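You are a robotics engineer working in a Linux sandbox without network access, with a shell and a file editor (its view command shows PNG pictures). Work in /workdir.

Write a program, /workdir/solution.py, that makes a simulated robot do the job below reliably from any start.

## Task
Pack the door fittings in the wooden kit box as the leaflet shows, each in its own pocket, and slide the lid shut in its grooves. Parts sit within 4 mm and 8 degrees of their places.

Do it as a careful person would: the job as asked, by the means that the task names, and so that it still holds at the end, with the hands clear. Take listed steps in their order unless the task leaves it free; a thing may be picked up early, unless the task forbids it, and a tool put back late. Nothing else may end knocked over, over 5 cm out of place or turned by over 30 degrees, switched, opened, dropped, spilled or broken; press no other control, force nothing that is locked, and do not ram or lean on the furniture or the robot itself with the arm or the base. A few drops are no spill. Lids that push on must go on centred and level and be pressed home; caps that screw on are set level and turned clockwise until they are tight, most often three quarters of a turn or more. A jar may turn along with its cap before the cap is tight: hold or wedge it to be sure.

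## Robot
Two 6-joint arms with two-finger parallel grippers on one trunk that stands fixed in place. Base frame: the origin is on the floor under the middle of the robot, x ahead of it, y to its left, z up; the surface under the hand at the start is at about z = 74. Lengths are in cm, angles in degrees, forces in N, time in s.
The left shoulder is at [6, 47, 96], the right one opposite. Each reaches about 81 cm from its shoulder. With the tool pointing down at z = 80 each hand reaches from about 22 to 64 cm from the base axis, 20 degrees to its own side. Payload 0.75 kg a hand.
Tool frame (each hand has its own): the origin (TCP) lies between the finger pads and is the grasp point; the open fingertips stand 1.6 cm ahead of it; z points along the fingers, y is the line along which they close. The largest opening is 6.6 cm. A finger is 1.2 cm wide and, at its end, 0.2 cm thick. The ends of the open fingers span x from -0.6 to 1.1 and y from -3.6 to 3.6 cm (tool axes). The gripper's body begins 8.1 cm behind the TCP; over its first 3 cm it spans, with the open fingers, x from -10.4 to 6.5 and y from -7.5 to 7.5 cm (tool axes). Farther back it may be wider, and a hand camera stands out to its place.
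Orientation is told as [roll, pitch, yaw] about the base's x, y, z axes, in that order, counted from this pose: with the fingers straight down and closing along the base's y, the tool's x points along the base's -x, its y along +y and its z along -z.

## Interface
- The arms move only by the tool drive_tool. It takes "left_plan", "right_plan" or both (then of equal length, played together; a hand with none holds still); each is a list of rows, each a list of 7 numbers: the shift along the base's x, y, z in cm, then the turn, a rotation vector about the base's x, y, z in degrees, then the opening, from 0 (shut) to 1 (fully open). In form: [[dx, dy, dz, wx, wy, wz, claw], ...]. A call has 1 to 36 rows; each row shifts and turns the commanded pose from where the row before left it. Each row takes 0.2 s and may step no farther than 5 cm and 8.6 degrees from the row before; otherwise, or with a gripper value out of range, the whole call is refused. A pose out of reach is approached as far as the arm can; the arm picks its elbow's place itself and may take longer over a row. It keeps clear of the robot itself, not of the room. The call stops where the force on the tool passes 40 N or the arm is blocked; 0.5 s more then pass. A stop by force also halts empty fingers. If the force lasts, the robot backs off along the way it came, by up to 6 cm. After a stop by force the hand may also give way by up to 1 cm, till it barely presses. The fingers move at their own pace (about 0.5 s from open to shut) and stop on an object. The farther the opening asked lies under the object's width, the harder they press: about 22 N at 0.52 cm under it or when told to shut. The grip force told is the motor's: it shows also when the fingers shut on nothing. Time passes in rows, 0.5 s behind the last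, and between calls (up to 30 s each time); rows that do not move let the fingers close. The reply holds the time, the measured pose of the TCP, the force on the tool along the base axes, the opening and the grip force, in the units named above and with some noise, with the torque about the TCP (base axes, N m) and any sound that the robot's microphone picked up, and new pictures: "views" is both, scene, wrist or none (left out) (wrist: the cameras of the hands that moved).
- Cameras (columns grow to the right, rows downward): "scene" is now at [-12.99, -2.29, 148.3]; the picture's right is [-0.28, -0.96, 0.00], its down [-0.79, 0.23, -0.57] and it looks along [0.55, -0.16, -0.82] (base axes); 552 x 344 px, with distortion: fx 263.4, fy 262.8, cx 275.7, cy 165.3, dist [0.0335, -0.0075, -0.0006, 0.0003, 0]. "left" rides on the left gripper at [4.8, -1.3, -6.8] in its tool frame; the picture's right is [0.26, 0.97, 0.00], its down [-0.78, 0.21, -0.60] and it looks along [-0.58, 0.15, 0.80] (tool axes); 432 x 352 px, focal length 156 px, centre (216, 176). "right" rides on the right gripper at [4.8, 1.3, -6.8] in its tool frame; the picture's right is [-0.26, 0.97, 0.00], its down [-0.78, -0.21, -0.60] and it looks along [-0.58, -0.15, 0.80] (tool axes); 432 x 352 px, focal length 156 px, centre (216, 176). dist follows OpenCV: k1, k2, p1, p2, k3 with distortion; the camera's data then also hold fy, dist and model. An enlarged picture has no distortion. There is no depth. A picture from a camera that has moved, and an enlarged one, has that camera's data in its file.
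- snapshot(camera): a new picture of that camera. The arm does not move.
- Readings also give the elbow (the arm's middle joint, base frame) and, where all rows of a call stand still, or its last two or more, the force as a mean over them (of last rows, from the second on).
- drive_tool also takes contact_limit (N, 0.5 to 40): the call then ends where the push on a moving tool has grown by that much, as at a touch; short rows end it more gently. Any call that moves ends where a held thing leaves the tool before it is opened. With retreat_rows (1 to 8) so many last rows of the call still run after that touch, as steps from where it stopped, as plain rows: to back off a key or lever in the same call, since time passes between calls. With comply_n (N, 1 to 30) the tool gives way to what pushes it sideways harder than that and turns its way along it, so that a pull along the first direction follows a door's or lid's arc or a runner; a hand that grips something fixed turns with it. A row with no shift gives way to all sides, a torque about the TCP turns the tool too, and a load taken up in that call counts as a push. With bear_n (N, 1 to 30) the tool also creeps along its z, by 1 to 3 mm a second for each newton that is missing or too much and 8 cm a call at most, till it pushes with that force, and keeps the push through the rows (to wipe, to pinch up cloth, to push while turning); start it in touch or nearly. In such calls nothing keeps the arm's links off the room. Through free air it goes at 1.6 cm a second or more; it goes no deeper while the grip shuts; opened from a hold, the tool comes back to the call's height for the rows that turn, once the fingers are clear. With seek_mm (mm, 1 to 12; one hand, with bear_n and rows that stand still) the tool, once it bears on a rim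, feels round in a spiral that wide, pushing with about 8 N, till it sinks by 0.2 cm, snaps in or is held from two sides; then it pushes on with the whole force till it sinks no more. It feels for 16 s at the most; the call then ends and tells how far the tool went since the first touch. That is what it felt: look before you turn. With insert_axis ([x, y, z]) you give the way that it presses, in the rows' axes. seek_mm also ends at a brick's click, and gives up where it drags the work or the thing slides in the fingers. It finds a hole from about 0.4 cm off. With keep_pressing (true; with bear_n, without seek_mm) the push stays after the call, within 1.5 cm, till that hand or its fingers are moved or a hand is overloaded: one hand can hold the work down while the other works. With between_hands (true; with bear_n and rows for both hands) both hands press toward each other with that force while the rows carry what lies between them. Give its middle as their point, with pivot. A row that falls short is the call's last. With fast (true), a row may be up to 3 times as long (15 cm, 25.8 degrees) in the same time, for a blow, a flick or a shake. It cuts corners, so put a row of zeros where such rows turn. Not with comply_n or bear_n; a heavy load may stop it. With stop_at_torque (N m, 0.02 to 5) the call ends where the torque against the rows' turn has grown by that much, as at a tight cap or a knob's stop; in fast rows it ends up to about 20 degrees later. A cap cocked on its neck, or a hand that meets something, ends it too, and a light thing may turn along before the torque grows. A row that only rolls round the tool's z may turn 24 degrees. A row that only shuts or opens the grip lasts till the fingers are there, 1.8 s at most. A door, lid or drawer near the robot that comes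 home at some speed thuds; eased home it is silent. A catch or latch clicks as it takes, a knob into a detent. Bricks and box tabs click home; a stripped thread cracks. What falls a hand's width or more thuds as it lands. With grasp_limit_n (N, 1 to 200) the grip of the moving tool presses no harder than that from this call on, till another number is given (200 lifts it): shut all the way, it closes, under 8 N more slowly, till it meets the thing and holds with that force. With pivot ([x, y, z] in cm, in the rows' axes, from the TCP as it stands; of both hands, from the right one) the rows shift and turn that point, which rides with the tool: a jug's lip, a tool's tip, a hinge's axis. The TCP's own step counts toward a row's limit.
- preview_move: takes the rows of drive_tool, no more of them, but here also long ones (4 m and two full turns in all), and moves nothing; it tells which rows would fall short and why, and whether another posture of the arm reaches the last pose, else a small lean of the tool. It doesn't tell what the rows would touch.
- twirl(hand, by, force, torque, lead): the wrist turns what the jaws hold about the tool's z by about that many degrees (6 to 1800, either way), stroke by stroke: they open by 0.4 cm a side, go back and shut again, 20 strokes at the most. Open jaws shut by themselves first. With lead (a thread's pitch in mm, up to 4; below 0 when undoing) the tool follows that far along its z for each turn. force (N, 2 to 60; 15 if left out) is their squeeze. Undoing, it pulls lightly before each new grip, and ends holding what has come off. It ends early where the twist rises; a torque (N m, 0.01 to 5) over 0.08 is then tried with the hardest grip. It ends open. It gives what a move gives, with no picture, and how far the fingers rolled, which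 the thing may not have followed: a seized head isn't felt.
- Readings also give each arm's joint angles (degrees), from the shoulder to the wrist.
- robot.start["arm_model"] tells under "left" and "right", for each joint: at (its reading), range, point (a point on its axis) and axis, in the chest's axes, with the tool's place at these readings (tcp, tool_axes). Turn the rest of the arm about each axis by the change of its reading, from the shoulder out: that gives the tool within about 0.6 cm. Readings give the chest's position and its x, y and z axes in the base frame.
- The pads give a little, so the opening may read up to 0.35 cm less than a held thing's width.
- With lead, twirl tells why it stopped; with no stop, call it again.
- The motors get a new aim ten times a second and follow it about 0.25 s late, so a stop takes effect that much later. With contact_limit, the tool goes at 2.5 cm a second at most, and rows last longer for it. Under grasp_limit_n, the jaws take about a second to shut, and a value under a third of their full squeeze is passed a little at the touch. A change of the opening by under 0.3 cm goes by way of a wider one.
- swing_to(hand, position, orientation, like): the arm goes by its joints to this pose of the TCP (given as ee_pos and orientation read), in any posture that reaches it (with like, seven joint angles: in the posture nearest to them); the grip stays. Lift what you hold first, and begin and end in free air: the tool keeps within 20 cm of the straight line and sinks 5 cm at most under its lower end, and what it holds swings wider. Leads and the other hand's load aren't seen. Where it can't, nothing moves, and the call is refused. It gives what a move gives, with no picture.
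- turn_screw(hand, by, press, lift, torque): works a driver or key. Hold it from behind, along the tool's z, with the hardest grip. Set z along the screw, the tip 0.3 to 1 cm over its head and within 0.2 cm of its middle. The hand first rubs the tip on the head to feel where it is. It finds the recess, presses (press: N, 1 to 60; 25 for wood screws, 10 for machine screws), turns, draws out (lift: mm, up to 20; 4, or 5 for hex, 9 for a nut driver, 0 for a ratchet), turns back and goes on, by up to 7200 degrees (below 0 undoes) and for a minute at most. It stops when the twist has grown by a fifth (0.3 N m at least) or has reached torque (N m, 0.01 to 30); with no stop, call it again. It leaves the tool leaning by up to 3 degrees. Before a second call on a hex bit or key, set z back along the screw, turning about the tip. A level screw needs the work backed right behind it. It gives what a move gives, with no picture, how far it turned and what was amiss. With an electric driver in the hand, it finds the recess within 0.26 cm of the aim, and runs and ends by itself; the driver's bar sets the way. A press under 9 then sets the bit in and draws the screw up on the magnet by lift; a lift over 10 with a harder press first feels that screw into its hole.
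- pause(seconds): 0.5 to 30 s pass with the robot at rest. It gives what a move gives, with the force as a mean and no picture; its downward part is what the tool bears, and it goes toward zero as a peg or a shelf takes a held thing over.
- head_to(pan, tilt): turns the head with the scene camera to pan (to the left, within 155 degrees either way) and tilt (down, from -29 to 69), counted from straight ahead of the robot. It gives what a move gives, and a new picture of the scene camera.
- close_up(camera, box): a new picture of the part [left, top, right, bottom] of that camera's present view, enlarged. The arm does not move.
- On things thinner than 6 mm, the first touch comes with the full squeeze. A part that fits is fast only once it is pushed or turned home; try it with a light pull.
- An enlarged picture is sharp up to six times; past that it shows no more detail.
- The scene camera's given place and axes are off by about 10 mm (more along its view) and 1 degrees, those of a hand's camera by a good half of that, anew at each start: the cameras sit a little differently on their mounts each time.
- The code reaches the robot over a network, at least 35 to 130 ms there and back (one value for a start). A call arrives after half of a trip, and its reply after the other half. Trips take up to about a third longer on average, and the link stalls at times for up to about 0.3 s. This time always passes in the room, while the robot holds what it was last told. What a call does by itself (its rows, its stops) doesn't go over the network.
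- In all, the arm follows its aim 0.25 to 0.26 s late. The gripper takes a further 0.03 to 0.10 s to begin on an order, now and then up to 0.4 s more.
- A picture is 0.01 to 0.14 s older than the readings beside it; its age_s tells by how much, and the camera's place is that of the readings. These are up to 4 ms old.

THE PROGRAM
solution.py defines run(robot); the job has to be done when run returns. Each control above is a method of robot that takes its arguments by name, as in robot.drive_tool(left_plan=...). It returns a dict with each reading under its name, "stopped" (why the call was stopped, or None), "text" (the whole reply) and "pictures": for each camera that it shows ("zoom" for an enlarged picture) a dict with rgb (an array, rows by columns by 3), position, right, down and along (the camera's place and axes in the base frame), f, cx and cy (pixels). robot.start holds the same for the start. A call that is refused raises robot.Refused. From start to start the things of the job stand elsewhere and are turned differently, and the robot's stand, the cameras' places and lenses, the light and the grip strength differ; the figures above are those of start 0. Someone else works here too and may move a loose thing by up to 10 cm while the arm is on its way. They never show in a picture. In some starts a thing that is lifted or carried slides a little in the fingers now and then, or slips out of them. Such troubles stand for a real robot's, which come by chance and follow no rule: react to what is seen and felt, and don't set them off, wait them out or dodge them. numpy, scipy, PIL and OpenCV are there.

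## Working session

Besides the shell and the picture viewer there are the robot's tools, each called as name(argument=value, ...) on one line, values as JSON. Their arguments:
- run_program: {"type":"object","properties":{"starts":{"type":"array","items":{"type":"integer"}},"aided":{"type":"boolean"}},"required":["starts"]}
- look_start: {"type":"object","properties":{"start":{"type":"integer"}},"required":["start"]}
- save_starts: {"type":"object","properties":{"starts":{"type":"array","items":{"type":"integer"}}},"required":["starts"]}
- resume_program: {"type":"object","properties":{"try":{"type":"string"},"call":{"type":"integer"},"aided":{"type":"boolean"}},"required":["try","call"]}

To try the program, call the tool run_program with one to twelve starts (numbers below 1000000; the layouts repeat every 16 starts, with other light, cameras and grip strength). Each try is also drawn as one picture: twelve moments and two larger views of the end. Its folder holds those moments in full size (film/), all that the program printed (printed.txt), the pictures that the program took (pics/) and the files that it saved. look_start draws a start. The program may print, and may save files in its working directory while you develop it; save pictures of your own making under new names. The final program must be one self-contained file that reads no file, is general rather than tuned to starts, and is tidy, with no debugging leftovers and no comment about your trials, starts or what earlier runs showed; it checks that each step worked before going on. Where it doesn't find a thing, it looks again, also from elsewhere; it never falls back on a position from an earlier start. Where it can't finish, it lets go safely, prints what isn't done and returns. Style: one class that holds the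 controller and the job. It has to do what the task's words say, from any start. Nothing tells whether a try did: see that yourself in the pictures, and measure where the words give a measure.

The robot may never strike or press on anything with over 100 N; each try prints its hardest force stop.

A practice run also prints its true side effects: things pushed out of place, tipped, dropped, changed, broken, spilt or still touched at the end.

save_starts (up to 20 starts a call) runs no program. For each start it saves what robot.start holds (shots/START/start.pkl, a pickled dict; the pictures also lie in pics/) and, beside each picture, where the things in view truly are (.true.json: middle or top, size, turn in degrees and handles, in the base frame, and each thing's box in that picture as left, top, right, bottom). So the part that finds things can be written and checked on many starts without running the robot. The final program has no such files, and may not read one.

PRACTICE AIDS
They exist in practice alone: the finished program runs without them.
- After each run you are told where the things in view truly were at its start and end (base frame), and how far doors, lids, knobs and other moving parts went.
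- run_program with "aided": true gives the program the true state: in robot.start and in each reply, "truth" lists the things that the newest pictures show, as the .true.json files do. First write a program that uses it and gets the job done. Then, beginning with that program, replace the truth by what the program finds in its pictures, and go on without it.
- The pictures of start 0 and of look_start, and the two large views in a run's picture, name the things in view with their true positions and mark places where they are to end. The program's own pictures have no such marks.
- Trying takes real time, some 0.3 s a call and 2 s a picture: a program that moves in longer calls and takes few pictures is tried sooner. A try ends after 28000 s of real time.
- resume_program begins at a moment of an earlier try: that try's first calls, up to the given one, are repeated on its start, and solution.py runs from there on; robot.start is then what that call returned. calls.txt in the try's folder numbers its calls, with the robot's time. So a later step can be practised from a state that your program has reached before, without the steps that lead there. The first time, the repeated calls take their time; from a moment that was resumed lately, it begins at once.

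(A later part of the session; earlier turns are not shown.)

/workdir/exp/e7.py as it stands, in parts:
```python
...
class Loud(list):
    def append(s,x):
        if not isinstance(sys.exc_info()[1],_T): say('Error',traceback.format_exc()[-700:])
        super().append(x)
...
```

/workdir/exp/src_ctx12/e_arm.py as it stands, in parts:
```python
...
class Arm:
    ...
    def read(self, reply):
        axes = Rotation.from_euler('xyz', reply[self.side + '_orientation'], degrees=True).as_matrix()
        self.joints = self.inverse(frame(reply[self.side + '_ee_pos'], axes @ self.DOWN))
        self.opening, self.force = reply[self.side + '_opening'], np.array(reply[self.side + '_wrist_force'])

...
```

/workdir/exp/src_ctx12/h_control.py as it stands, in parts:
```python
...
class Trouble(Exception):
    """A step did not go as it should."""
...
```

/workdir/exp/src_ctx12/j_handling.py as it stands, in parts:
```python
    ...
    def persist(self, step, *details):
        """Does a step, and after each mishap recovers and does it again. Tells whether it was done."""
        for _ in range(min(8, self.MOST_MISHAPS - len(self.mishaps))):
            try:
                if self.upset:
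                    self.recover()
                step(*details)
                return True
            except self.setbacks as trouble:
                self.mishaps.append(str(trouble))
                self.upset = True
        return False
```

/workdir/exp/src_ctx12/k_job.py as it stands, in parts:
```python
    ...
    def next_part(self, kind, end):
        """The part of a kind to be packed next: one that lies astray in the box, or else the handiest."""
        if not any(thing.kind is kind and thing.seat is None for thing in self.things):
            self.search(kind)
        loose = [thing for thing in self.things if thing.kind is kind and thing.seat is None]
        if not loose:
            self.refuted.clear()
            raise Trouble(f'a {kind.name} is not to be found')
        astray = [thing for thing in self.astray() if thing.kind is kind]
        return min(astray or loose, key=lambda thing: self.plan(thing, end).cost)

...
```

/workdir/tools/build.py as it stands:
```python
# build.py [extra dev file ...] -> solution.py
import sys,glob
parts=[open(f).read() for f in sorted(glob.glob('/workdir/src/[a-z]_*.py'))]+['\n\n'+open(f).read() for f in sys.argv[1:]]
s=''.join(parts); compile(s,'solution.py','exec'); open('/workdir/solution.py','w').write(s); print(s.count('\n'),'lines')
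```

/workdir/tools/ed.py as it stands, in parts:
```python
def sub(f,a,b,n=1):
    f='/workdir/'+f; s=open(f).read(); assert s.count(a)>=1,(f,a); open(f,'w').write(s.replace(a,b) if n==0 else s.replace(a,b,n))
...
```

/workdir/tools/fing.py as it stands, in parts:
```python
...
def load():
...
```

```bash
cd /workdir; python3 - <<'E'
exec(open('/workdir/tools/ed.py').read())
sub('src/k_job.py',"raise Trouble(f'a {kind.name} is not to be found')","raise Trouble(f'no further {kind.name} is to be found')")
sub('src/j_handling.py',"""                self.mishaps.append(str(trouble))
                self.upset = True""","""                print(f'Setback: {trouble}')
                self.mishaps.append(str(trouble))
                self.upset = True""")
E
cat tools/ed.py; grep -n "mishaps" src/*.py; cat src/d_vision.py src/e_arm.py
```

```text
def sub(f,a,b,n=1):
    f='/workdir/'+f; s=open(f).read(); assert s.count(a)>=1,(f,a); open(f,'w').write(s.replace(a,b) if n==0 else s.replace(a,b,n))
def between(f,a,b,new):
    f='/workdir/'+f; s=open(f).read(); i=s.index(a); j=s.index(b,i) if b else len(s); open(f,'w').write(s[:i]+new+s[j:])
src/c_things.py:216:    """A thing on the table. What is packed has a seat, its pose in the box. Snags are mishaps in the hand."""
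src/h_control.py:26:        self.things, self.missed, self.refuted, self.shunned, self.mishaps = [], [], [], [], []
src/j_handling.py:414:        for _ in range(min(8, self.MOST_MISHAPS - len(self.mishaps))):
src/j_handling.py:422:                self.mishaps.append(str(trouble))
src/l_closing.py:107:        if self.mishaps:
src/l_closing.py:108:            print(f'Last trouble: {self.mishaps[-1]}.')


# ---------------------------------------------------------------- pictures

def told_pose(picture):
    left, _, right = np.linalg.svd(np.array([picture[k] for k in ('right', 'down', 'along')], float).T)
    return frame(picture['position'], left @ right)


class View:
    """A picture and its camera, whose pose has the picture's right, down and along as axes."""

    def __init__(self, picture, pose=None):
        self.picture, self.pose = picture, told_pose(picture) if pose is None else pose
        self.focal = np.array([picture['f'], picture.get('fy', picture['f'])], float)
        self.centre = np.array([picture['cx'], picture['cy']], float)
        self.dist = picture.get('dist')
        self.rgb = np.asarray(picture['rgb'], np.float32)
        self.size = np.array(self.rgb.shape[1::-1])
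        red, _, blue = self.rgb.transpose(2, 0, 1)
        light = self.rgb.mean(2)
        grey = (light > np.percentile(light, 40)) & (np.abs(red - blue) < 0.3 * light)
        balance = np.median(red[grey] / blue[grey]) if grey.sum() > 500 else 1.08
        self.channels = np.dstack([light, red - balance * blue]).astype(np.float32)

    def around(self, points, margin=25):
        """The part of the view that shows some points."""
        pixels, part = self.project(points), copy.copy(self)
        low = np.clip(pixels.min(0) - margin, 0, self.size - 8).astype(int)
        high = np.clip(pixels.max(0) + margin, low + 8, self.size).astype(int)
        part.rgb, part.channels = (image[low[1]:high[1], low[0]:high[0]] for image in (self.rgb, self.channels))
        part.centre, part.size = self.centre - low, high - low
        return part

    def project(self, points):
        local = carry(inv(self.pose), points)
        xy = local[..., :2] / np.maximum(local[..., 2:], 0.05)
        if self.dist is not None:
            square = np.minimum((xy ** 2).sum(-1, keepdims=True), 4)
            xy = xy * (1 + self.dist[0] * square + self.dist[1] * square ** 2)
        return xy * self.focal + self.centre

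    def rays(self, pixels):
        xy = seen = (np.asarray(pixels, float) - self.centre) / self.focal
        for _ in range(0 if self.dist is None else 4):
            square = (xy ** 2).sum(-1, keepdims=True)
            xy = seen / (1 + self.dist[0] * square + self.dist[1] * square ** 2)
        return unit(np.concatenate([xy, np.ones_like(xy[..., :1])], -1) @ self.pose[:3, :3].T)

    def on_plane(self, pixels, z):
        rays = self.rays(pixels)
        return self.pose[:3, 3] + rays * ((z - self.pose[2, 3]) / np.minimum(rays[..., 2:], -0.01))

    def inside(self, pixels, margin=0.0):
        return ((pixels > margin) & (pixels < self.size - margin)).all(-1)

    def sample(self, pixels, image=None):
        image = self.channels if image is None else image
        places = (np.asarray(pixels) - 0.5).astype(np.float32)
        return cv2.remap(image, places[..., 0], places[..., 1], cv2.INTER_LINEAR, borderMode=cv2.BORDER_REPLICATE)

    def redrawn(self, focal, size):
        """The picture as a centred lens without distortion would show it. What it does not cover is zero."""
        lenses = [np.array([[fx, 0, cx - 0.5], [0, fy, cy - 0.5], [0, 0, 1]])
                  for fx, fy, cx, cy in ((*self.focal, *self.centre), (focal, focal, *size / 2))]
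        dist = np.zeros(5) if self.dist is None else np.array(self.dist, float)
        maps = cv2.initUndistortRectifyMap(lenses[0], dist, None, lenses[1], size.tolist(), cv2.CV_32FC1)
        return cv2.remap(self.rgb + 0.01, *maps, cv2.INTER_LINEAR)

    def slopes(self, blur):
        """Changes of both channels to the right and downward, against the brightness nearby."""
        soft = cv2.GaussianBlur(self.channels, (0, 0), blur)
        size = 2 * int(1.5 * blur + 1) + 1
        scale = (cv2.dilate(soft[..., 0], np.ones((size, size))) + 6)[..., None] / (2.5 * blur + 1)
        return np.dstack([np.gradient(soft, axis=1) / scale, np.gradient(soft, axis=0) / scale])


class Outline:
    """The edge points of a shape that should show in a view, and the contrast across each."""

    def __init__(self, view, shape, pose, others, most=900):
        self.view, self.shiny = view, shape.shiny
        origin = view.pose[:3, 3]
        points, ways = carry(pose, shape.points), shape.ways @ pose[:3, :3].T
        pixels = view.project(points)
        along = view.project(points + 0.01 * ways) - pixels
        ahead = (points - origin) @ view.pose[:3, 2]
        keep = np.flatnonzero(view.inside(pixels, 3) & (ahead > 1.5)
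                              & (norm(along) * ahead > 0.003 * view.focal[0]))
        pixels, across = pixels[keep], unit(along[keep]) @ np.array([[0, 1], [-1, 0]])
        probe = np.maximum(1.4, 0.06 * view.focal[0] / ahead[keep, None]) * across
        rays = view.rays(np.vstack([pixels + k * probe for k in (-1, 1, 0, -0.35, 0.35)]))
        depth, look = cast([(shape, pose)] + list(others), origin, rays)
        before, after, _, just_before, just_after = look.reshape(5, -1, 2)
        scale = np.maximum(before[:, :1], after[:, :1]) + 0.08
        contrast, sharp = (after - before) / scale, (just_after - just_before) / scale
        shown = depth.reshape(5, -1)[2] > norm(points[keep] - origin) - 0.12
        with np.errstate(invalid='ignore'):
            plain = (norm(contrast) > 0.24) & (norm(after - before) > 0.2)
            good = np.flatnonzero(shown & plain & (norm(sharp - contrast) < 0.5 * norm(contrast)))
        if len(good) > most:
            good = good[np.linspace(0, len(good) - 1, most).astype(int)]
        self.index = keep[good]
        self.points, self.across, self.contrast = shape.points[self.index], across[good], contrast[good]

    def motion(self, pose):
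        """The pixels of the points, and how they move with each of the six parts of a nudge."""
        pixels = self.view.project(carry(pose, self.points))
        moved = [self.view.project(carry(nudged(pose, 0.01 * step), self.points)) for step in np.eye(6)]
        return pixels, (np.stack(moved, -1) - pixels[..., None]) / 0.01

    def agreement(self, change):
        """How well changes of the two channels, one row for each point, match the contrast expected."""
        if self.shiny:
            return np.abs(change[..., 0]) / 0.25
        way = unit(self.contrast)[:, None]
        along = (change * way).sum(-1)
        aside = np.abs(change[..., 0] * way[..., 1] - change[..., 1] * way[..., 0])
        return (along - 0.4 * aside) / np.minimum(norm(self.contrast), 0.6)[:, None]

    def scores(self, pose, steps, slopes):
        """How well each of many nudges of the pose lays the points on edges of the picture."""
        pixels, motion = self.motion(pose)
        seen = self.view.sample(pixels[:, None] + (motion @ steps.T).transpose(0, 2, 1), slopes)
        change = seen[..., :2] * self.across[:, None, :1] + seen[..., 2:] * self.across[:, None, 1:]
        return np.clip(self.agreement(change), -0.2, 0.7).sum(0)

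    def search(self, pixels, reach):
        """For each point, the way across to the best edge within reach pixels, and its strength."""
        offsets = np.arange(-2 * np.ceil(reach) - 3, 2 * np.ceil(reach) + 4) / 2
        line = pixels[:, None] + offsets[:, None] * self.across[:, None]
        side = 0.8 * self.across[:, None, ::-1] * [1, -1]
        profile = (self.view.sample(line) + self.view.sample(line + side) + self.view.sample(line - side)) / 3
        change = (profile[:, 4:] - profile[:, :-4]) / (profile[..., 0].max(1) + 6)[:, None, None]
        match = self.agreement(change)
        if self.shiny:
            match -= 1.5 * np.median(match)
        before, middle, after = match[:, :-2], match[:, 1:-1], match[:, 2:]
        offsets = offsets[3:-3]
        merit = np.sqrt(np.clip(middle, 0, 1)) * np.exp(-0.6 * (offsets / reach) ** 2)
        merit[(middle < before) | (middle < after)] = 0
        each, best = np.arange(len(pixels)), merit.argmax(1)
        before, middle, after = before[each, best], middle[each, best], after[each, best]
        fine = np.clip(0.25 * (after - before) / np.maximum(2 * middle - before - after, 1e-6), -0.25, 0.25)
        return offsets[best] + fine, np.where(merit[each, best] > 0, np.clip(middle, 0, 1), 0)


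class Fit:
    """The pose of a shape that best lays its edges on those in the views.

    spread holds the standard deviations of the guess, as a nudge, or a matrix whose columns are
    independent nudges. Afterwards share is the part of the expected edge points that were found,
    and information the inverse covariance that the pictures alone give.
    """

    def __init__(self, views, shape, guess, spread, others=(), start=None, sweep=True):
        self.views, self.shape, self.others, self.guess = views, shape, others, guess
        self.spread = np.diag(spread) if np.ndim(spread) == 1 else spread
        self.pose = guess if start is None else start
        self.share, self.found, self.information = 0.0, 0, np.zeros((6, 6))
        if sweep:
            self.sweep()
        self.refine()

    def outlines(self, most):
        outlines = [Outline(view, self.shape, self.pose, self.others, most) for view in self.views]
        return [outline for outline in outlines if len(outline.points) > 3]

    def sweep(self):
        """Draws poses about the guess, in rounds that narrow, and keeps the best."""
        random = np.random.default_rng(0)
        centres, width = np.zeros((1, 6)), 1.2
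        outlines = self.outlines(220)
        if not outlines:
            return
        motions = [outline.motion(self.pose)[1] @ self.spread for outline in outlines]
        travel = [np.sqrt((motion ** 2).sum((1, 2)).mean()) for motion in motions]
        stiffness = sum(np.einsum('nij,nik->jk', m, m) / len(m) / t ** 2 for m, t in zip(motions, travel))
        strengths, ways = np.linalg.eigh(stiffness / len(motions))
        for _ in range(7):
            sizes = np.minimum(width / np.sqrt(np.maximum(strengths / strengths[-1], 1e-6)), 1.1)
            draws = centres[np.arange(1200) % len(centres)] + (random.normal(size=(1200, 6)) * sizes) @ ways.T
            draws[:len(centres)] = centres
            blurs = [np.clip(0.25 * width * t, 1.0, 6.0) for t in travel]
            merit = sum(o.scores(self.pose, draws @ self.spread.T, o.view.slopes(blur))
                        for o, blur in zip(outlines, blurs))
            merit -= 0.002 * sum(len(o.points) for o in outlines) * (draws ** 2).sum(1)
            centres = draws[np.argsort(-merit)[:10]]
            if width * max(travel) < 2.5:
                break
            width *= 0.45
        self.pose = nudged(self.pose, self.spread @ centres[0])

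    def refine(self):
        prior = np.linalg.inv(self.spread @ self.spread.T + 1e-10 * np.eye(6))
        for round_, reach in enumerate((6, 4, 4, 3, 3, 2, 2)):
            if round_ % 3 == 0:
                outlines = self.outlines(900)
            if not outlines:
                self.share, self.found = 0.0, 0
                return
            rows, offsets, strengths = [], [], []
            for outline in outlines:
                pixels, motion = outline.motion(self.pose)
                offset, strength = outline.search(pixels, reach)
                rows.append(np.einsum('ni,nij->nj', outline.across, motion))
                offsets.append(offset)
                strengths.append(strength)
            rows, offsets, strengths = np.vstack(rows), np.concatenate(offsets), np.concatenate(strengths)
            trust = np.clip((strengths - 0.12) / 0.3, 0, 1)
            step = np.zeros(6)
            for _ in range(4):
                miss = offsets - rows @ step
                weights = trust / (1 + (miss / (0.3 * reach)) ** 2) ** 2
                self.information = (rows.T * weights) @ rows
                step = np.linalg.solve(self.information + prior,
                                       (rows.T * weights) @ offsets + prior @ gap(self.guess, self.pose))
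            self.pose = nudged(self.pose, step)
        found = (np.abs(miss) < 1.2) & (strengths > 0.2)
        self.found, self.share = int(found.sum()), found.mean()

    def redness(self, piece):
        """Above zero if the views are red where a piece of the shape should show, and below zero if they are not."""
        points, total = carry(self.pose, 0.6 * piece.corners + 0.4 * piece.middle), 0.0
        for view in self.views:
            origin, pixels = view.pose[:3, 3], view.project(points)
            _, look = cast([(self.shape, self.pose)] + list(self.others), origin, unit(points - origin))
            red, green, blue = view.sample(pixels[None], view.rgb)[0].T
            shown = view.inside(pixels) & (look[:, 1] > look[:, 0])
            total += np.mean(shown * ((red + blue - 2 * green) / (red + green + blue + 10) - 0.1))
        return total


# ---------------------------------------------------------------- arms

STILL = np.array([0.025, 0.05, 0.07, 0.1, 0.08, 0.15])


def spins(axis, angles):
    """Turns about one of the three axes, for an array of angles."""
    cos, sin = np.cos(np.radians(angles)), np.sin(np.radians(angles))
    i, j = (axis + 1) % 3, (axis + 2) % 3
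    turns = np.zeros(np.shape(angles) + (3, 3))
    turns[..., axis, axis] = 1
    turns[..., i, i], turns[..., i, j], turns[..., j, i], turns[..., j, j] = cos, -sin, sin, cos
    return turns


class Arm:
    """The geometry of an arm, its state, and what has been learned of its errors.

    Its joints are the bearing, the rise of the upper arm, the bend of the elbow, and the roll,
    bend and roll of the wrist. The true joints are the read ones plus offsets. A joint moves only
    when its aim leads it by sag plus or minus play, which is how the friction shows.
    """
    TOOL = np.array([[0.0, 0, 1], [0, 1, 0], [-1, 0, 0]])
    DOWN = np.diag([-1.0, 1, -1])

    def __init__(self, side, start):
        model = start['arm_model'][side]
        points = np.array(model['point'])
        self.side, self.sign = side, 1 if side == 'left' else -1
        self.shoulder = points[1] + start['chest position']
        self.upper, self.fore = norm(points[3] - points[1]), norm(points[5] - points[3])
        self.hand = norm(model['tcp'] - points[5])
        self.offsets = np.zeros(6)
        self.read(start)
        self.lowest_rise = self.joints[1] - (model['range'][1][1] - model['at'][1])
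        self.aim, self.claw = self.joints + self.sag(self.joints), 1.0
        self.load, self.held, self.width = None, None, None
        self.told_mount = inv(self.pose) @ told_pose(start['pictures'][side])
        self.mount = self.told_mount

    def read(self, reply):
        axes = Rotation.from_euler('xyz', reply[self.side + '_orientation'], degrees=True).as_matrix()
        self.joints = self.inverse(frame(reply[self.side + '_ee_pos'], axes @ self.DOWN))
        self.opening, self.force = reply[self.side + '_opening'], np.array(reply[self.side + '_wrist_force'])

    @property
    def pose(self):
        return self.forward(self.joints + self.offsets)

    @property
    def camera(self):
        return self.pose @ self.mount

    def skin(self, tool):
        """Points on the hand and on what it holds, with the tool at a pose."""
        load = [] if self.load is None else [carry(self.held, self.load.kind.shape.corners)]
        return carry(tool, np.vstack([hand_at(self.opening)] + load))

    def shapes(self):
        """Rough shapes and poses of the fingers, the hand and the forearm, to tell what they hide."""
        bearing, rise, elbow = (self.joints + self.offsets)[:3]
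        fore = frame(carry(self.pose, -self.hand * UP), spins(2, bearing) @ spins(1, elbow - rise))
        return [(fingers_shape(self.opening), self.pose), (HAND_BULK, self.pose), (FOREARM_BULK, fore)]

    def forward(self, joints):
        bearing, rise, elbow, roll, bend, spin = np.moveaxis(joints, -1, 0)
        upper, fore = spins(2, bearing) @ spins(1, -rise), spins(2, bearing) @ spins(1, elbow - rise)
        hand = fore @ spins(0, roll) @ spins(1, bend) @ spins(0, spin)
        poses = np.tile(np.eye(4), np.shape(bearing) + (1, 1))
        poses[..., :3, :3] = hand @ self.TOOL
        poses[..., :3, 3] = (self.shoulder + self.upper * upper[..., 0] + self.fore * fore[..., 0]
                             + self.hand * hand[..., 0])
        return poses

    def inverse(self, poses):
        """The joints for tool poses; a pose out of reach gives a straight elbow."""
        wrist = poses[..., :3, 3] - self.hand * poses[..., :3, 2] - self.shoulder
        bearing = np.degrees(np.arctan2(wrist[..., 1], wrist[..., 0]))
        elbow = np.arccos(np.clip((norm(wrist) ** 2 - self.upper ** 2 - self.fore ** 2)
                                  / (2 * self.upper * self.fore), -1, 1))
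        rise = np.degrees(np.arctan2(wrist[..., 2], norm(wrist[..., :2]))
                          + np.arctan2(self.fore * np.sin(elbow), self.upper + self.fore * np.cos(elbow)))
        fore = spins(2, bearing) @ spins(1, np.degrees(elbow) - rise)
        hand = np.swapaxes(fore, -1, -2) @ poses[..., :3, :3] @ self.TOOL.T
        rest = np.degrees([elbow, np.arctan2(hand[..., 1, 0], -hand[..., 2, 0]),
                           np.arccos(np.clip(hand[..., 0, 0], -1, 1)),
                           np.arctan2(hand[..., 0, 1], hand[..., 0, 2])])
        return np.stack([bearing, rise, *rest], -1)

    def strain(self, poses):
        """Zero for poses well within reach, one at the border of what may be asked, more beyond."""
        _, rise, elbow, roll, bend, spin = np.moveaxis(self.inverse(poses), -1, 0)
        return np.max([0 * rise, (45 - elbow) / 23, (elbow - 135) / 15, (self.lowest_rise + 7.3 - rise) / 6,
                       (np.abs(roll) - 50) / 50, (35 - bend) / 23, (bend - 108) / 12,
                       (np.abs(spin) - 140) / 25], axis=0)

    def drawn_in(self, pose, stretch=0.982):
        """The pose drawn towards the shoulder, till the arm needs no more than a part of its length."""
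        wrist = pose[:3, 3] - self.hand * pose[:3, 2] - self.shoulder
        reach = np.sqrt((stretch * (self.upper + self.fore)) ** 2 - wrist[2] ** 2)
        return shifted(pose, unit(wrist * [1, 1, 0]) * min(reach - norm(wrist[:2]), 0))

    @staticmethod
    def sag(joints):
        upper, fore = np.cos(np.radians([joints[1], joints[1] - joints[2]]))
        return np.array([0, 1.1 * upper + 0.45 * fore, -0.45 * fore, 0, 0, 0])

    @staticmethod
    def play(joints):
        return np.array([0.11, 0.85 + 0.35 * np.cos(np.radians(joints[1])), 0.42, 0.16, 0.18, 0.15])

    def reckon_aim(self, ways):
        """Infers the aim, which drifts, from where the free joints rest after being pushed the given ways."""
        middle, play = self.joints + self.sag(self.joints), self.play(self.joints)
        self.aim = np.where(ways, middle + ways * play, np.clip(self.aim, middle - play, middle + play))


def tool_axes(yaw, lean=0.0):
    """The tool pointing down, turned by yaw; a lean above zero tips the hand towards its camera."""
    return rot((0, 0, yaw)) @ rot((0, -lean, 0)) @ Arm.DOWN


class Calibration:
    """Finds the joint offsets and camera mounts of both arms from their sights of things on the table."""
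    PRIOR = np.array([1.2, 1.2, 1.2, 2.0, 2.0, 2.0, 0.6, 0.6, 0.6, 0.7, 0.7, 0.7])
    NOISE = np.array([0.03, 0.03, 0.04, 0.12, 0.12, 0.12])
    FINGER_NOISE = np.array([0.05, 0.04, 0.07, 0.35, 0.35, 0.15])

    def __init__(self, arms):
        self.arms = arms
        self.errors = np.zeros((len(arms), 12))
        self.marks, self.sights, self.mount_sights = [], [], []
        self.apply()

    def mark(self, pose):
        """Starts a landmark, a thing that stays where it is for a while."""
        self.marks.append([pose[0, 3], pose[1, 3], yaw_of(pose)])
        return len(self.marks) - 1

    def place(self, mark):
        x, y, yaw = self.marks[mark]
        return flat(x, y, TABLE_Z, yaw)

    def add(self, arm, mark, fit):
        doubt = 4 * np.linalg.inv(fit.information + 1e-3 * np.eye(6))
        lever = np.eye(6)
        lever[:3, 3:] = np.radians(np.cross(np.eye(3), arm.pose[:3, 3] - fit.pose[:3, 3])).T
        doubt = lever @ doubt @ lever.T + np.diag(self.NOISE ** 2)
        self.sights.append((self.arms.index(arm), mark, arm.joints, inv(fit.pose) @ arm.camera,
                            np.linalg.inv(np.linalg.cholesky(doubt))))

    def add_fingers(self, arm, fit):
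        self.mount_sights.append((arm, inv(fit.pose) @ arm.camera, np.diag(1 / self.FINGER_NOISE)))

    def misses(self, values):
        errors, marks = values[:self.errors.size].reshape(self.errors.shape), values[self.errors.size:].reshape(-1, 3)
        which, mark, joints, cameras, weights = (np.array(column) for column in zip(*self.sights))
        places = np.array([flat(x, y, TABLE_Z, yaw) for x, y, yaw in marks])
        misses = [(errors / self.PRIOR).ravel(), (marks - self.marks).ravel() / 20]
        for index, arm in enumerate(self.arms):
            mount, own = nudged(arm.told_mount, errors[index, 6:]), which == index
            misses += [weight @ gap(seen, mount) for other, seen, weight in self.mount_sights if other is arm]
            if own.any():
                seen = places[mark[own]] @ cameras[own] @ inv(mount)
                reckoned = arm.forward(joints[own] + errors[index, :6])
                turn = Rotation.from_matrix(seen[:, :3, :3] @ reckoned[:, :3, :3].transpose(0, 2, 1))
                steps = np.c_[seen[:, :3, 3] - reckoned[:, :3, 3], np.degrees(turn.as_rotvec())]
                misses.append(np.einsum('nij,nj->ni', weights[own], steps).ravel())
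        return np.concatenate(misses)

    def solve(self):
        start = np.r_[self.errors.ravel(), np.ravel(self.marks)]
        rough = least_squares(self.misses, start, loss='soft_l1', f_scale=2.5, max_nfev=15)
        self.errors = rough.x[:self.errors.size].reshape(self.errors.shape)
        self.marks = rough.x[self.errors.size:].reshape(-1, 3).tolist()
        self.apply()

    def apply(self):
        for arm, errors in zip(self.arms, self.errors):
            arm.offsets, arm.mount = errors[:6], nudged(arm.told_mount, errors[6:])
```

```bash
cd /workdir; python3 tools/build.py; awk 'length>120' solution.py; python3 -c "import ast;ast.parse(open('solution.py').read());import solution"; cp solution.py exp/final_v1.py
```

```text
2441 lines
```

run_program(starts=[96,97,98,99,100,101,102,103], aided=false)

```text
start 96: the program ran to its end; ended at 858 s after 408 calls; force stops 0; side effects: none; picture: runs/036_start96/film.png
truly, at the start (base frame, cm): wooden kit box middle [59.1, -4.6, 77.4], turned -87.0 degrees; sliding lid middle [36.0, -5.3, 75.2], turned -91.0 degrees; wall spacer middle [29.4, 29.0, 75.9], turned -141.0 degrees; wall spacer middle [34.7, 28.0, 75.9], turned -63.0 degrees; wall spacer middle [28.2, 12.9, 75.9], turned 19.0 degrees; wall spacer middle [40.1, 25.1, 75.9], turned -42.0 degrees; coach screw middle [54.6, 25.0, 75.2], turned 173.0 degrees; coach screw middle [43.0, 16.6, 74.6], turned 124.0 degrees; coach screw middle [57.6, 32.1, 74.6], turned -91.0 degrees; coach screw middle [60.5, 13.4, 74.6], turned 89.0 degrees; track stop middle [40.0, -32.8, 75.8], turned -47.0 degrees; track stop middle [32.8, -35.4, 75.8], turned -106.0 degrees; anti-jump disc middle [56.2, -25.3, 74.9], turned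 16.0 degrees; anti-jump disc middle [58.2, -35.0, 74.9], turned -40.0 degrees; floor guide middle [70.1, -43.5, 75.7], turned -75.0 degrees; wax pot middle [66.6, -24.4, 76.3], turned 95.0 degrees
truly, at the end (base frame, cm): wooden kit box middle [49.0, -8.1, 77.4], turned -90.0 degrees; sliding lid middle [48.6, -8.1, 80.8], turned -90.0 degrees; wall spacer middle [54.4, -6.1, 76.5], turned 132.0 degrees; wall spacer middle [54.4, -1.5, 76.5], turned -115.0 degrees; wall spacer middle [54.5, -10.8, 76.5], turned -72.0 degrees; coach screw middle [45.2, -4.8, 76.0], turned -90.0 degrees; coach screw middle [45.3, 0.8, 76.0], turned -90.0 degrees; coach screw middle [45.3, 3.7, 76.0], turned -90.0 degrees; coach screw middle [45.3, -1.9, 76.0], turned -91.0 degrees; track stop middle [49.1, -10.9, 76.4], turned -90.0 degrees; track stop middle [49.1, -18.0, 76.4], turned 90.0 degrees; anti-jump disc middle [43.6, -14.5, 76.1], turned 16.0 degrees; anti-jump disc middle [43.7, -9.4, 76.1], turned -40.0 degrees; floor guide middle [43.7, -19.4, 76.3], turned -90.0 degrees; wax pot middle [54.2, -18.1, 76.9], turned 58.0 degrees
Done: all fittings are in their pockets and the lid is shut.

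start 97: the program ran to its end; ended at 1266 s after 559 calls; force stops 0; side effects: none; picture: runs/036_start97/film.png
truly, at the start (base frame, cm): wooden kit box middle [61.1, -4.4, 77.4], turned 88.0 degrees; sliding lid middle [36.2, -4.5, 75.2], turned -89.0 degrees; wall spacer middle [33.6, 21.5, 75.9], turned 154.0 degrees; wall spacer middle [43.5, 19.3, 75.9], turned -159.0 degrees; wall spacer middle [30.0, 15.2, 75.9], turned -120.0 degrees; wall spacer middle [43.0, 13.7, 75.9], turned -45.0 degrees; coach screw middle [33.9, 26.9, 74.6], turned -97.0 degrees; coach screw middle [62.2, 20.8, 74.6], turned -103.0 degrees; coach screw middle [49.0, 32.7, 74.6], turned -79.0 degrees; coach screw middle [61.3, 13.4, 74.6], turned -86.0 degrees; track stop middle [52.4, -30.0, 75.8], turned -150.0 degrees; track stop middle [61.0, -37.4, 75.8], turned 142.0 degrees; anti-jump disc middle [46.0, -33.1, 74.9], turned 157.0 degrees; anti-jump disc middle [65.0, -29.3, 74.9], turned -58.0 degrees; floor guide middle [50.9, -23.9, 75.7], turned 114.0 degrees; wax pot middle [37.0, -32.5, 76.3], turned -146.0 degrees
truly, at the end (base frame, cm): wooden kit box middle [34.2, -7.9, 77.4], turned 87.0 degrees; sliding lid middle [34.6, -8.0, 80.8], turned -93.0 degrees; wall spacer middle [28.1, -18.7, 76.5], turned -139.0 degrees; wall spacer middle [28.5, -9.5, 76.5], turned 140.0 degrees; wall spacer middle [28.9, -4.9, 76.5], turned -121.0 degrees; wall spacer middle [28.2, -14.1, 76.5], turned -64.0 degrees; coach screw middle [37.2, -19.9, 76.0], turned 86.0 degrees; coach screw middle [37.7, -11.6, 76.0], turned 87.0 degrees; track stop middle [34.6, 2.1, 76.4], turned -93.0 degrees; track stop middle [34.2, -5.3, 76.4], turned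 87.0 degrees; anti-jump disc middle [39.6, -7.0, 76.1], turned 77.0 degrees; anti-jump disc middle [39.8, -2.0, 76.1], turned -29.0 degrees; floor guide middle [40.1, 3.1, 76.3], turned -94.0 degrees; wax pot middle [29.5, 2.4, 76.9], turned -47.0 degrees
Setback: the floor guide lies badly in the fingers
Setback: the floor guide lies badly in the fingers
Setback: the floor guide lies badly in the fingers
Setback: the floor guide lies badly in the fingers
Done: all fittings are in their pockets and the lid is shut.

start 98: the program ran to its end; ended at 914 s after 423 calls; force stops 0; side effects: none; picture: runs/036_start98/film.png
truly, at the start (base frame, cm): wooden kit box middle [64.5, -10.9, 77.4], turned -96.0 degrees; sliding lid middle [40.7, -15.9, 75.2], turned -91.0 degrees; wall spacer middle [48.2, 18.9, 75.9], turned -108.0 degrees; wall spacer middle [35.4, 23.9, 75.9], turned 99.0 degrees; wall spacer middle [38.7, 4.1, 75.9], turned -113.0 degrees; wall spacer middle [44.9, 24.5, 75.9], turned 102.0 degrees; coach screw middle [68.3, 16.7, 74.6], turned 72.0 degrees; coach screw middle [58.2, 19.2, 76.0], turned -90.0 degrees; coach screw middle [47.9, 10.7, 74.6], turned 154.0 degrees; coach screw middle [55.5, 26.5, 74.6], turned -85.0 degrees; track stop middle [60.2, -33.1, 75.8], turned 96.0 degrees; track stop middle [41.9, -36.4, 75.8], turned 17.0 degrees; anti-jump disc middle [49.6, -39.5, 74.9], turned 95.0 degrees; anti-jump disc middle [44.7, -48.6, 74.9], turned -152.0 degrees; floor guide middle [71.9, -33.5, 75.7], turned -50.0 degrees; wax pot middle [65.7, -36.9, 76.3], turned -20.0 degrees
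truly, at the end (base frame, cm): wooden kit box middle [48.0, -5.3, 77.4], turned -88.0 degrees; sliding lid middle [47.6, -5.2, 80.8], turned 92.0 degrees; wall spacer middle [53.2, 1.5, 76.5], turned -128.0 degrees; wall spacer middle [53.6, -7.7, 76.5], turned 167.0 degrees; wall spacer middle [53.0, 6.1, 76.5], turned 111.0 degrees; wall spacer middle [53.4, -3.1, 76.5], turned 76.0 degrees; track stop middle [48.3, -7.9, 76.4], turned -88.0 degrees; wax pot middle [53.7, -15.1, 76.9], turned -30.0 degrees
Setback: stopped in row 10 (left hand): the held thing left the tool; the commanded pose is now the measured one
Done: all fittings are in their pockets and the lid is shut.

start 99: the program ran to its end; ended at 811 s after 388 calls; force stops 0; side effects: none; picture: runs/036_start99/film.png
truly, at the start (base frame, cm): wooden kit box middle [55.8, 0.7, 77.4], turned -93.0 degrees; sliding lid middle [34.6, -1.1, 75.2], turned -88.0 degrees; wall spacer middle [40.5, 21.2, 75.9], turned -8.0 degrees; wall spacer middle [63.7, 24.4, 75.9], turned -110.0 degrees; wall spacer middle [31.4, 27.9, 75.9], turned 32.0 degrees; wall spacer middle [29.1, 19.8, 75.9], turned -144.0 degrees; coach screw middle [48.3, 32.5, 76.0], turned -89.0 degrees; coach screw middle [48.4, 29.1, 76.0], turned -89.0 degrees; coach screw middle [44.1, 37.3, 74.6], turned -90.0 degrees; coach screw middle [39.0, 30.1, 74.6], turned -85.0 degrees; track stop middle [33.9, -25.4, 75.8], turned 30.0 degrees; track stop middle [39.9, -24.6, 75.8], turned -73.0 degrees; anti-jump disc middle [55.2, -24.8, 74.9], turned 11.0 degrees; anti-jump disc middle [43.8, -36.8, 74.9], turned 167.0 degrees; floor guide middle [29.7, -39.5, 75.7], turned 84.0 degrees; wax pot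 middle [47.0, -24.5, 76.3], turned 132.0 degrees
truly, at the end (base frame, cm): wooden kit box middle [48.9, -7.8, 77.4], turned -89.0 degrees; sliding lid middle [48.5, -7.7, 80.8], turned -89.0 degrees; wall spacer middle [54.2, 3.5, 76.5], turned -145.0 degrees; wall spacer middle [54.5, -10.2, 76.5], turned -67.0 degrees; wall spacer middle [54.3, -5.6, 76.5], turned 19.0 degrees; wall spacer middle [54.2, -0.9, 76.5], turned 173.0 degrees; coach screw middle [45.0, -4.4, 76.0], turned -88.0 degrees; coach screw middle [44.9, 3.9, 76.0], turned -89.0 degrees; track stop middle [49.2, -17.7, 76.4], turned 91.0 degrees; track stop middle [49.1, -10.5, 76.4], turned -89.0 degrees; anti-jump disc middle [43.6, -9.2, 76.1], turned 27.0 degrees; anti-jump disc middle [43.7, -14.3, 76.1], turned -162.0 degrees; floor guide middle [43.9, -19.2, 76.3], turned -88.0 degrees; wax pot middle [54.4, -17.7, 76.9], turned -159.0 degrees; nylon wheel middle [29.0, -90.5, 74.9], turned -90.0 degrees
Done: all fittings are in their pockets and the lid is shut.

start 100: the program ran to its end; ended at 870 s after 428 calls; force stops 0; side effects: none; picture: runs/036_start100/film.png
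truly, at the start (base frame, cm): wooden kit box middle [58.9, -8.4, 77.4], turned -89.0 degrees; sliding lid middle [37.5, -2.8, 75.2], turned -85.0 degrees; wall spacer middle [38.0, 28.8, 75.9], turned 13.0 degrees; wall spacer middle [37.5, 17.8, 75.9], turned 102.0 degrees; wall spacer middle [39.4, 24.0, 75.9], turned -131.0 degrees; wall spacer middle [42.2, 16.4, 75.9], turned 99.0 degrees; coach screw middle [46.4, 24.8, 74.6], turned -177.0 degrees; coach screw middle [53.2, 24.2, 76.0], turned -90.0 degrees; coach screw middle [63.0, 25.5, 74.6], turned 41.0 degrees; coach screw middle [61.4, 14.7, 74.6], turned -72.0 degrees; track stop middle [54.7, -36.0, 75.8], turned -92.0 degrees; track stop middle [38.7, -26.6, 75.8], turned -10.0 degrees; anti-jump disc middle [35.9, -37.9, 74.9], turned -142.0 degrees; anti-jump disc middle [46.0, -34.9, 74.9], turned 55.0 degrees; floor guide middle [49.7, -41.5, 75.7], turned -164.0 degrees; wax pot middle [56.5, -27.6, 76.3], turned -65.0 degrees
truly, at the end (base frame, cm): wooden kit box middle [48.9, -7.9, 77.4], turned -89.0 degrees; sliding lid middle [48.5, -7.8, 80.8], turned -89.0 degrees; wall spacer middle [54.4, -10.4, 76.5], turned -53.0 degrees; wall spacer middle [54.1, 3.4, 76.5], turned -44.0 degrees; wall spacer middle [54.3, -5.7, 76.5], turned 90.0 degrees; coach screw middle [45.0, 1.0, 76.0], turned -89.0 degrees; coach screw middle [45.0, 3.9, 76.0], turned -89.0 degrees; coach screw middle [45.0, -1.8, 76.0], turned -89.0 degrees; coach screw middle [45.1, -4.5, 76.0], turned -89.0 degrees; track stop middle [49.0, -10.6, 76.4], turned -89.0 degrees; track stop middle [49.1, -17.9, 76.4], turned 91.0 degrees; anti-jump disc middle [43.6, -9.3, 76.1], turned -133.0 degrees; anti-jump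 disc middle [43.6, -14.3, 76.1], turned 77.0 degrees; floor guide middle [43.8, -19.2, 76.3], turned 91.0 degrees; wax pot middle [54.3, -17.8, 76.9], turned -4.0 degrees
Setback: the wall spacer does not find its pocket
Done: all fittings are in their pockets and the lid is shut.

start 101: the program ran to its end; ended at 1057 s after 479 calls; force stops 0; side effects: none; picture: runs/036_start101/film.png
truly, at the start (base frame, cm): wooden kit box middle [60.8, -4.8, 77.4], turned -89.0 degrees; sliding lid middle [36.1, -5.8, 75.2], turned -90.0 degrees; wall spacer middle [34.7, 22.0, 75.9], turned -60.0 degrees; wall spacer middle [35.0, 14.2, 75.9], turned -79.0 degrees; wall spacer middle [29.8, 13.8, 75.9], turned -129.0 degrees; wall spacer middle [39.5, 28.0, 75.9], turned 141.0 degrees; coach screw middle [62.1, 27.7, 74.6], turned -160.0 degrees; coach screw middle [32.1, 29.9, 74.6], turned 103.0 degrees; coach screw middle [57.6, 16.7, 74.6], turned 141.0 degrees; coach screw middle [39.4, 19.3, 74.6], turned 0.0 degrees; track stop middle [40.3, -27.3, 75.8], turned 11.0 degrees; track stop middle [70.5, -31.9, 75.8], turned 34.0 degrees; anti-jump disc middle [54.7, -24.8, 74.9], turned -60.0 degrees; anti-jump disc middle [69.3, -47.5, 74.9], turned 97.0 degrees; floor guide middle [31.4, -35.2, 75.7], turned 4.0 degrees; wax pot middle [59.3, -37.8, 76.3], turned -177.0 degrees
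truly, at the end (base frame, cm): wooden kit box middle [48.9, -6.3, 77.4], turned -89.0 degrees; sliding lid middle [48.5, -6.3, 80.8], turned -89.0 degrees; wall spacer middle [54.3, -4.2, 76.5], turned -107.0 degrees; wall spacer middle [54.2, 0.4, 76.5], turned 106.0 degrees; coach screw middle [45.0, 5.4, 76.0], turned -89.0 degrees; coach screw middle [45.1, -0.1, 76.0], turned -89.0 degrees; coach screw middle [45.2, -2.9, 76.0], turned -89.0 degrees; coach screw middle [45.0, 2.7, 76.0], turned -89.0 degrees; track stop middle [49.1, -9.1, 76.4], turned -89.0 degrees; track stop middle [49.3, -16.1, 76.4], turned 91.0 degrees; anti-jump disc middle [43.6, -7.6, 76.1], turned -37.0 degrees; floor guide middle [43.9, -17.7, 76.3], turned -89.0 degrees; wax pot middle [54.4, -16.2, 76.9], turned -96.0 degrees
Setback: the floor guide is not where it was
Setback: the coach screw does not find its pocket
Done: all fittings are in their pockets and the lid is shut.

start 102: the program ran to its end; ended at 933 s after 444 calls; force stops 0; side effects: none; picture: runs/036_start102/film.png
truly, at the start (base frame, cm): wooden kit box middle [54.5, -0.3, 77.4], turned -93.0 degrees; sliding lid middle [32.6, -4.1, 75.2], turned -95.0 degrees; wall spacer middle [32.5, 36.4, 75.9], turned -34.0 degrees; wall spacer middle [36.0, 27.3, 75.9], turned 162.0 degrees; wall spacer middle [40.2, 19.2, 75.9], turned -92.0 degrees; wall spacer middle [32.7, 21.5, 75.9], turned -146.0 degrees; coach screw middle [27.5, 21.1, 74.6], turned 174.0 degrees; coach screw middle [58.6, 29.8, 74.6], turned -85.0 degrees; coach screw middle [51.6, 35.2, 74.6], turned 90.0 degrees; coach screw middle [57.8, 22.9, 74.6], turned 150.0 degrees; track stop middle [58.7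, -20.7, 75.8], turned 113.0 degrees; track stop middle [52.5, -38.5, 75.8], turned -114.0 degrees; anti-jump disc middle [37.0, -36.3, 74.9], turned -81.0 degrees; anti-jump disc middle [26.1, -34.1, 74.9], turned -26.0 degrees; floor guide middle [41.1, -29.4, 75.7], turned -84.0 degrees; wax pot middle [60.3, -33.5, 76.3], turned -171.0 degrees
truly, at the end (base frame, cm): wooden kit box middle [47.8, -6.9, 77.4], turned -88.0 degrees; sliding lid middle [47.3, -6.8, 80.8], turned -88.0 degrees; wall spacer middle [53.3, -9.4, 76.5], turned -107.0 degrees; wall spacer middle [53.2, -4.6, 76.5], turned 126.0 degrees; wall spacer middle [53.0, -0.2, 76.5], turned -134.0 degrees; wall spacer middle [52.9, 4.4, 76.5], turned 77.0 degrees; coach screw middle [43.7, 1.9, 76.0], turned -88.0 degrees; coach screw middle [43.9, -0.8, 76.0], turned -87.0 degrees; coach screw middle [44.0, -3.7, 76.0], turned -88.0 degrees; track stop middle [48.2, -16.8, 76.4], turned 92.0 degrees; track stop middle [48.0, -9.7, 76.4], turned -88.0 degrees; anti-jump disc middle [42.7, -13.4, 76.1], turned -34.0 degrees; anti-jump disc middle [42.5, -8.3, 76.1], turned -11.0 degrees; wax pot middle [53.4, -16.8, 76.9], turned -88.0 degrees; nylon wheel middle [29.0, -90.5, 74.9], turned -90.0 degrees
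Setback: the fingers missed the coach screw
Setback: stopped in row 8 (right hand): the held thing left the tool; the commanded pose is now the measured one
Done: all fittings are in their pockets and the lid is shut.

start 103: the program ran to its end; ended at 864 s after 403 calls; force stops 0; side effects: none; picture: runs/036_start103/film.png
truly, at the start (base frame, cm): wooden kit box middle [58.0, 6.4, 77.4], turned -87.0 degrees; sliding lid middle [35.6, 1.2, 75.2], turned -89.0 degrees; wall spacer middle [30.9, 39.8, 75.9], turned -24.0 degrees; wall spacer middle [34.7, 28.6, 75.9], turned 160.0 degrees; wall spacer middle [33.5, 21.2, 75.9], turned 99.0 degrees; wall spacer middle [39.7, 38.4, 75.9], turned 169.0 degrees; coach screw middle [63.4, 30.8, 74.6], turned 143.0 degrees; coach screw middle [52.2, 41.4, 74.6], turned 82.0 degrees; coach screw middle [40.6, 29.7, 74.6], turned 175.0 degrees; coach screw middle [42.4, 42.8, 74.6], turned -86.0 degrees; track stop middle [56.3, -15.3, 75.8], turned 52.0 degrees; track stop middle [63.8, -18.8, 75.8], turned 162.0 degrees; anti-jump disc middle [49.0, -33.3, 74.9], turned -35.0 degrees; anti-jump disc middle [35.3, -22.4, 74.9], turned 7.0 degrees; floor guide middle [46.6, -17.5, 75.7], turned -179.0 degrees; wax pot middle [41.3, -26.3, 76.3], turned 165.0 degrees
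truly, at the end (base frame, cm): wooden kit box middle [48.5, -3.4, 77.4], turned -88.0 degrees; sliding lid middle [48.1, -3.4, 80.8], turned 92.0 degrees; wall spacer middle [54.1, -5.8, 76.5], turned -130.0 degrees; wall spacer middle [53.8, 3.4, 76.5], turned 131.0 degrees; wall spacer middle [53.9, -1.2, 76.5], turned 108.0 degrees; wall spacer middle [53.7, 7.9, 76.5], turned 32.0 degrees; coach screw middle [44.8, 2.7, 76.0], turned -88.0 degrees; coach screw middle [44.8, -0.1, 76.0], turned -89.0 degrees; coach screw middle [44.6, 5.5, 76.0], turned -88.0 degrees; track stop middle [48.8, -6.0, 76.4], turned -89.0 degrees; track stop middle [49.0, -13.2, 76.4], turned 92.0 degrees; anti-jump disc middle [43.3, -9.9, 76.1], turned 1.0 degrees; anti-jump disc middle [43.2, -4.7, 76.1], turned 16.0 degrees; wax pot middle [54.1, -13.3, 76.9], turned -115.0 degrees
Done: all fittings are in their pockets and the lid is shut.
```

```bash
cd /workdir; ls runs/036_start98 runs/036_start98/film; ls runs/036_start98/pics | tail -30 | tr '\n' ' '; du -sh runs; df -h . | tail -1
```

```text
runs/036_start98:
calls.txt
film
film.png
pics
printed.txt
solution.py

runs/036_start98/film:
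00_0s.png
01_37s.png
02_80s.png
03_113s.png
04_180s.png
05_232s.png
06_308s.png
07_384s.png
08_475s.png
09_591s.png
10_773s.png
11_914s.png
430_zoom.json 430_zoom.png 433_left.json 433_left.png 434_zoom.json 434_zoom.png 436_zoom.json 436_zoom.png 438_right.json 438_right.png 444_right.json 444_right.png 445_right.json 445_right.png 449_right.json 449_right.png 450_zoom.json 450_zoom.png 452_zoom.json 452_zoom.png 454_zoom.json 454_zoom.png 456_zoom.json 456_zoom.png 458_zoom.json 458_zoom.png 460_zoom.json 460_zoom.png 465_zoom.json 465_zoom.png 30G	runs
/dev/vda        252G   32G   50G  39% /
```

View /workdir/runs/036_start98/film.png

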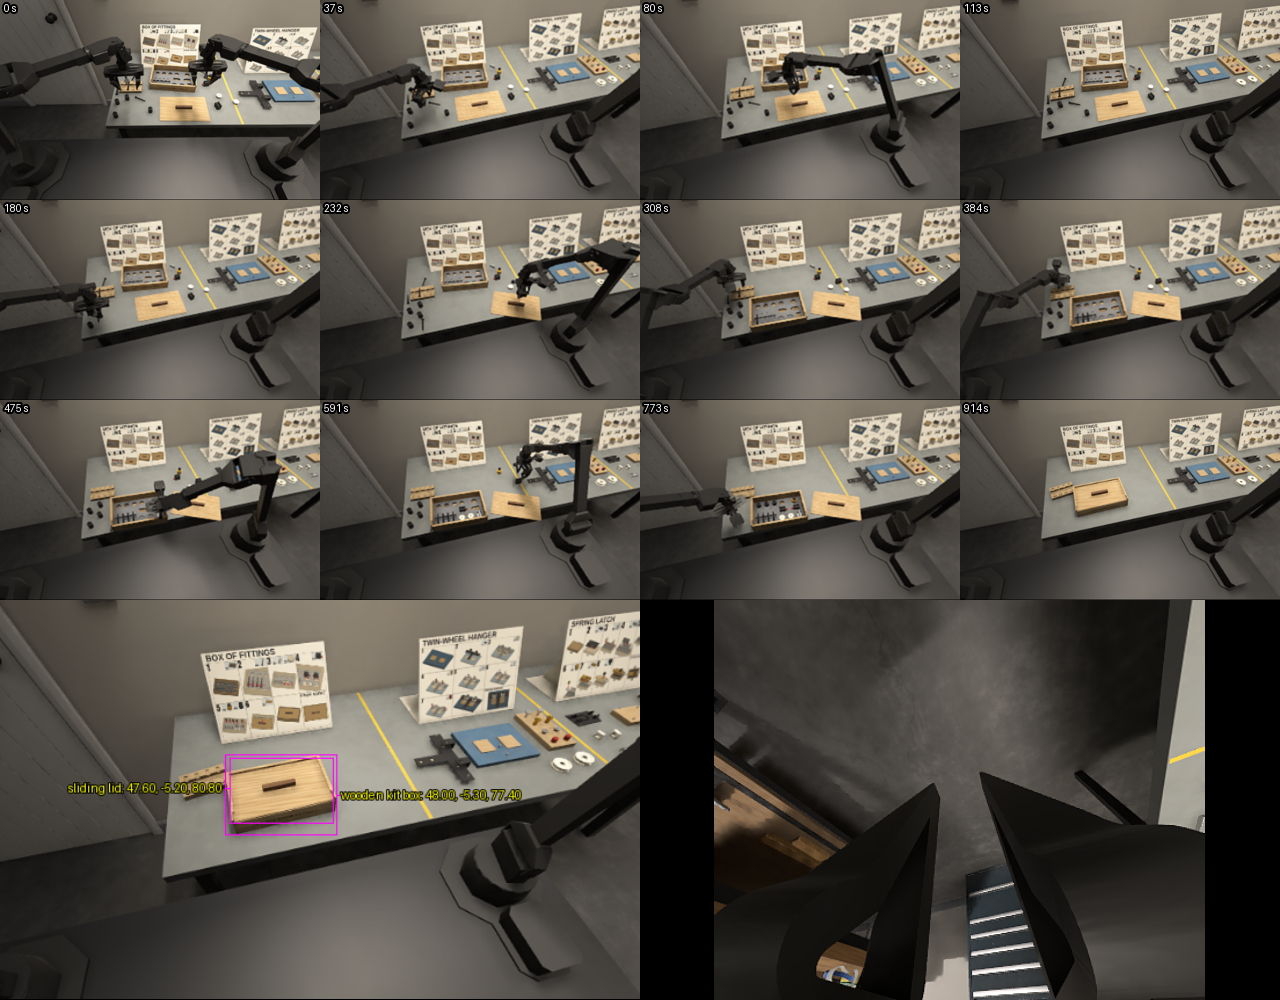

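```bash
cd /workdir; tail -48 runs/036_start98/calls.txt | cut -c1-130; cat runs/036_start98/pics/430_zoom.json | head -c 600
```

```text
376 816.1 s drive_tool
377 816.9 s drive_tool
378 819.3 s drive_tool
379 819.7 s close_up
380 821.7 s drive_tool
381 822.5 s drive_tool
382 824.7 s drive_tool
383 825.0 s close_up
384 827.1 s drive_tool
385 827.9 s drive_tool
386 828.7 s drive_tool
387 829.5 s drive_tool
388 830.4 s drive_tool
389 830.7 s close_up
390 832.1 s drive_tool
391 833.7 s drive_tool
392 835.0 s drive_tool
393 835.3 s close_up
394 841.8 s drive_tool
395 841.9 s close_up
396 852.6 s drive_tool
397 853.5 s drive_tool
398 856.9 s drive_tool
399 857.9 s drive_tool
400 860.7 s drive_tool
401 861.8 s drive_tool
402 863.4 s drive_tool
403 864.6 s drive_tool
404 871.4 s drive_tool
405 874.6 s drive_tool
406 875.6 s drive_tool
407 883.0 s drive_tool
408 883.5 s close_up
409 885.7 s drive_tool
410 885.8 s close_up
411 890.0 s drive_tool
412 890.1 s close_up
413 894.2 s drive_tool
414 894.3 s close_up
415 897.4 s drive_tool
416 897.5 s close_up
417 900.7 s drive_tool
418 900.8 s close_up
419 902.6 s drive_tool
420 904.0 s drive_tool
421 911.9 s drive_tool
422 914.1 s drive_tool
423 914.2 s close_up
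{"position": [34.53, -6.2, 79.08], "right": [-0.092, 0.9852, -0.1443], "down": [0.0126, 0.1461, 0.9891], "along": [0.9956, 0.0892, -0.0258], "f": 388.4, "cx": 189.8, "cy": 279.6, "age_s": 0.126}
```

```bash
cd /workdir; cat > tools/packed.py <<'E'
import sys,glob,json,cv2,numpy as np
ims=[]
runs=[r for p in sys.argv[1:] for r in sorted(glob.glob(f'/workdir/runs/{p}*'))]
for r in runs:
    fs=sorted(glob.glob(r+'/pics/*.json'),key=lambda f:int(f.split('/')[-1].split('_')[0])); fs=[f for f in fs if '.true' not in f]
    sc=[json.load(open(f))['position'][2]>135 for f in fs]
    i=max(k for k in range(len(fs)-4) if sc[k] and not any(sc[k+1:k+4]))
    im=cv2.imread(fs[i][:-5]+'.png'); im=cv2.resize(im,(640,int(640*im.shape[0]/im.shape[1])),interpolation=cv2.INTER_CUBIC)
    c=np.zeros((460,640,3),np.uint8); c[:min(460,len(im))]=im[:460]; c=np.uint8(255*(c/255)**0.75)
    cv2.putText(c,r.split('/')[-1]+' '+fs[i].split('/')[-1],(5,20),0,.7,(0,255,255),2); ims.append(c)
while len(ims)%2: ims.append(ims[0]*0)
for k in range(0,len(ims),4):
    cv2.imwrite(f'/tmp/p{k//4}.png',np.vstack([np.hstack(ims[j:j+2]) for j in range(k,min(k+4,len(ims)),2)]))
E
python3 tools/packed.py 036
```

```text
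(no output)
```

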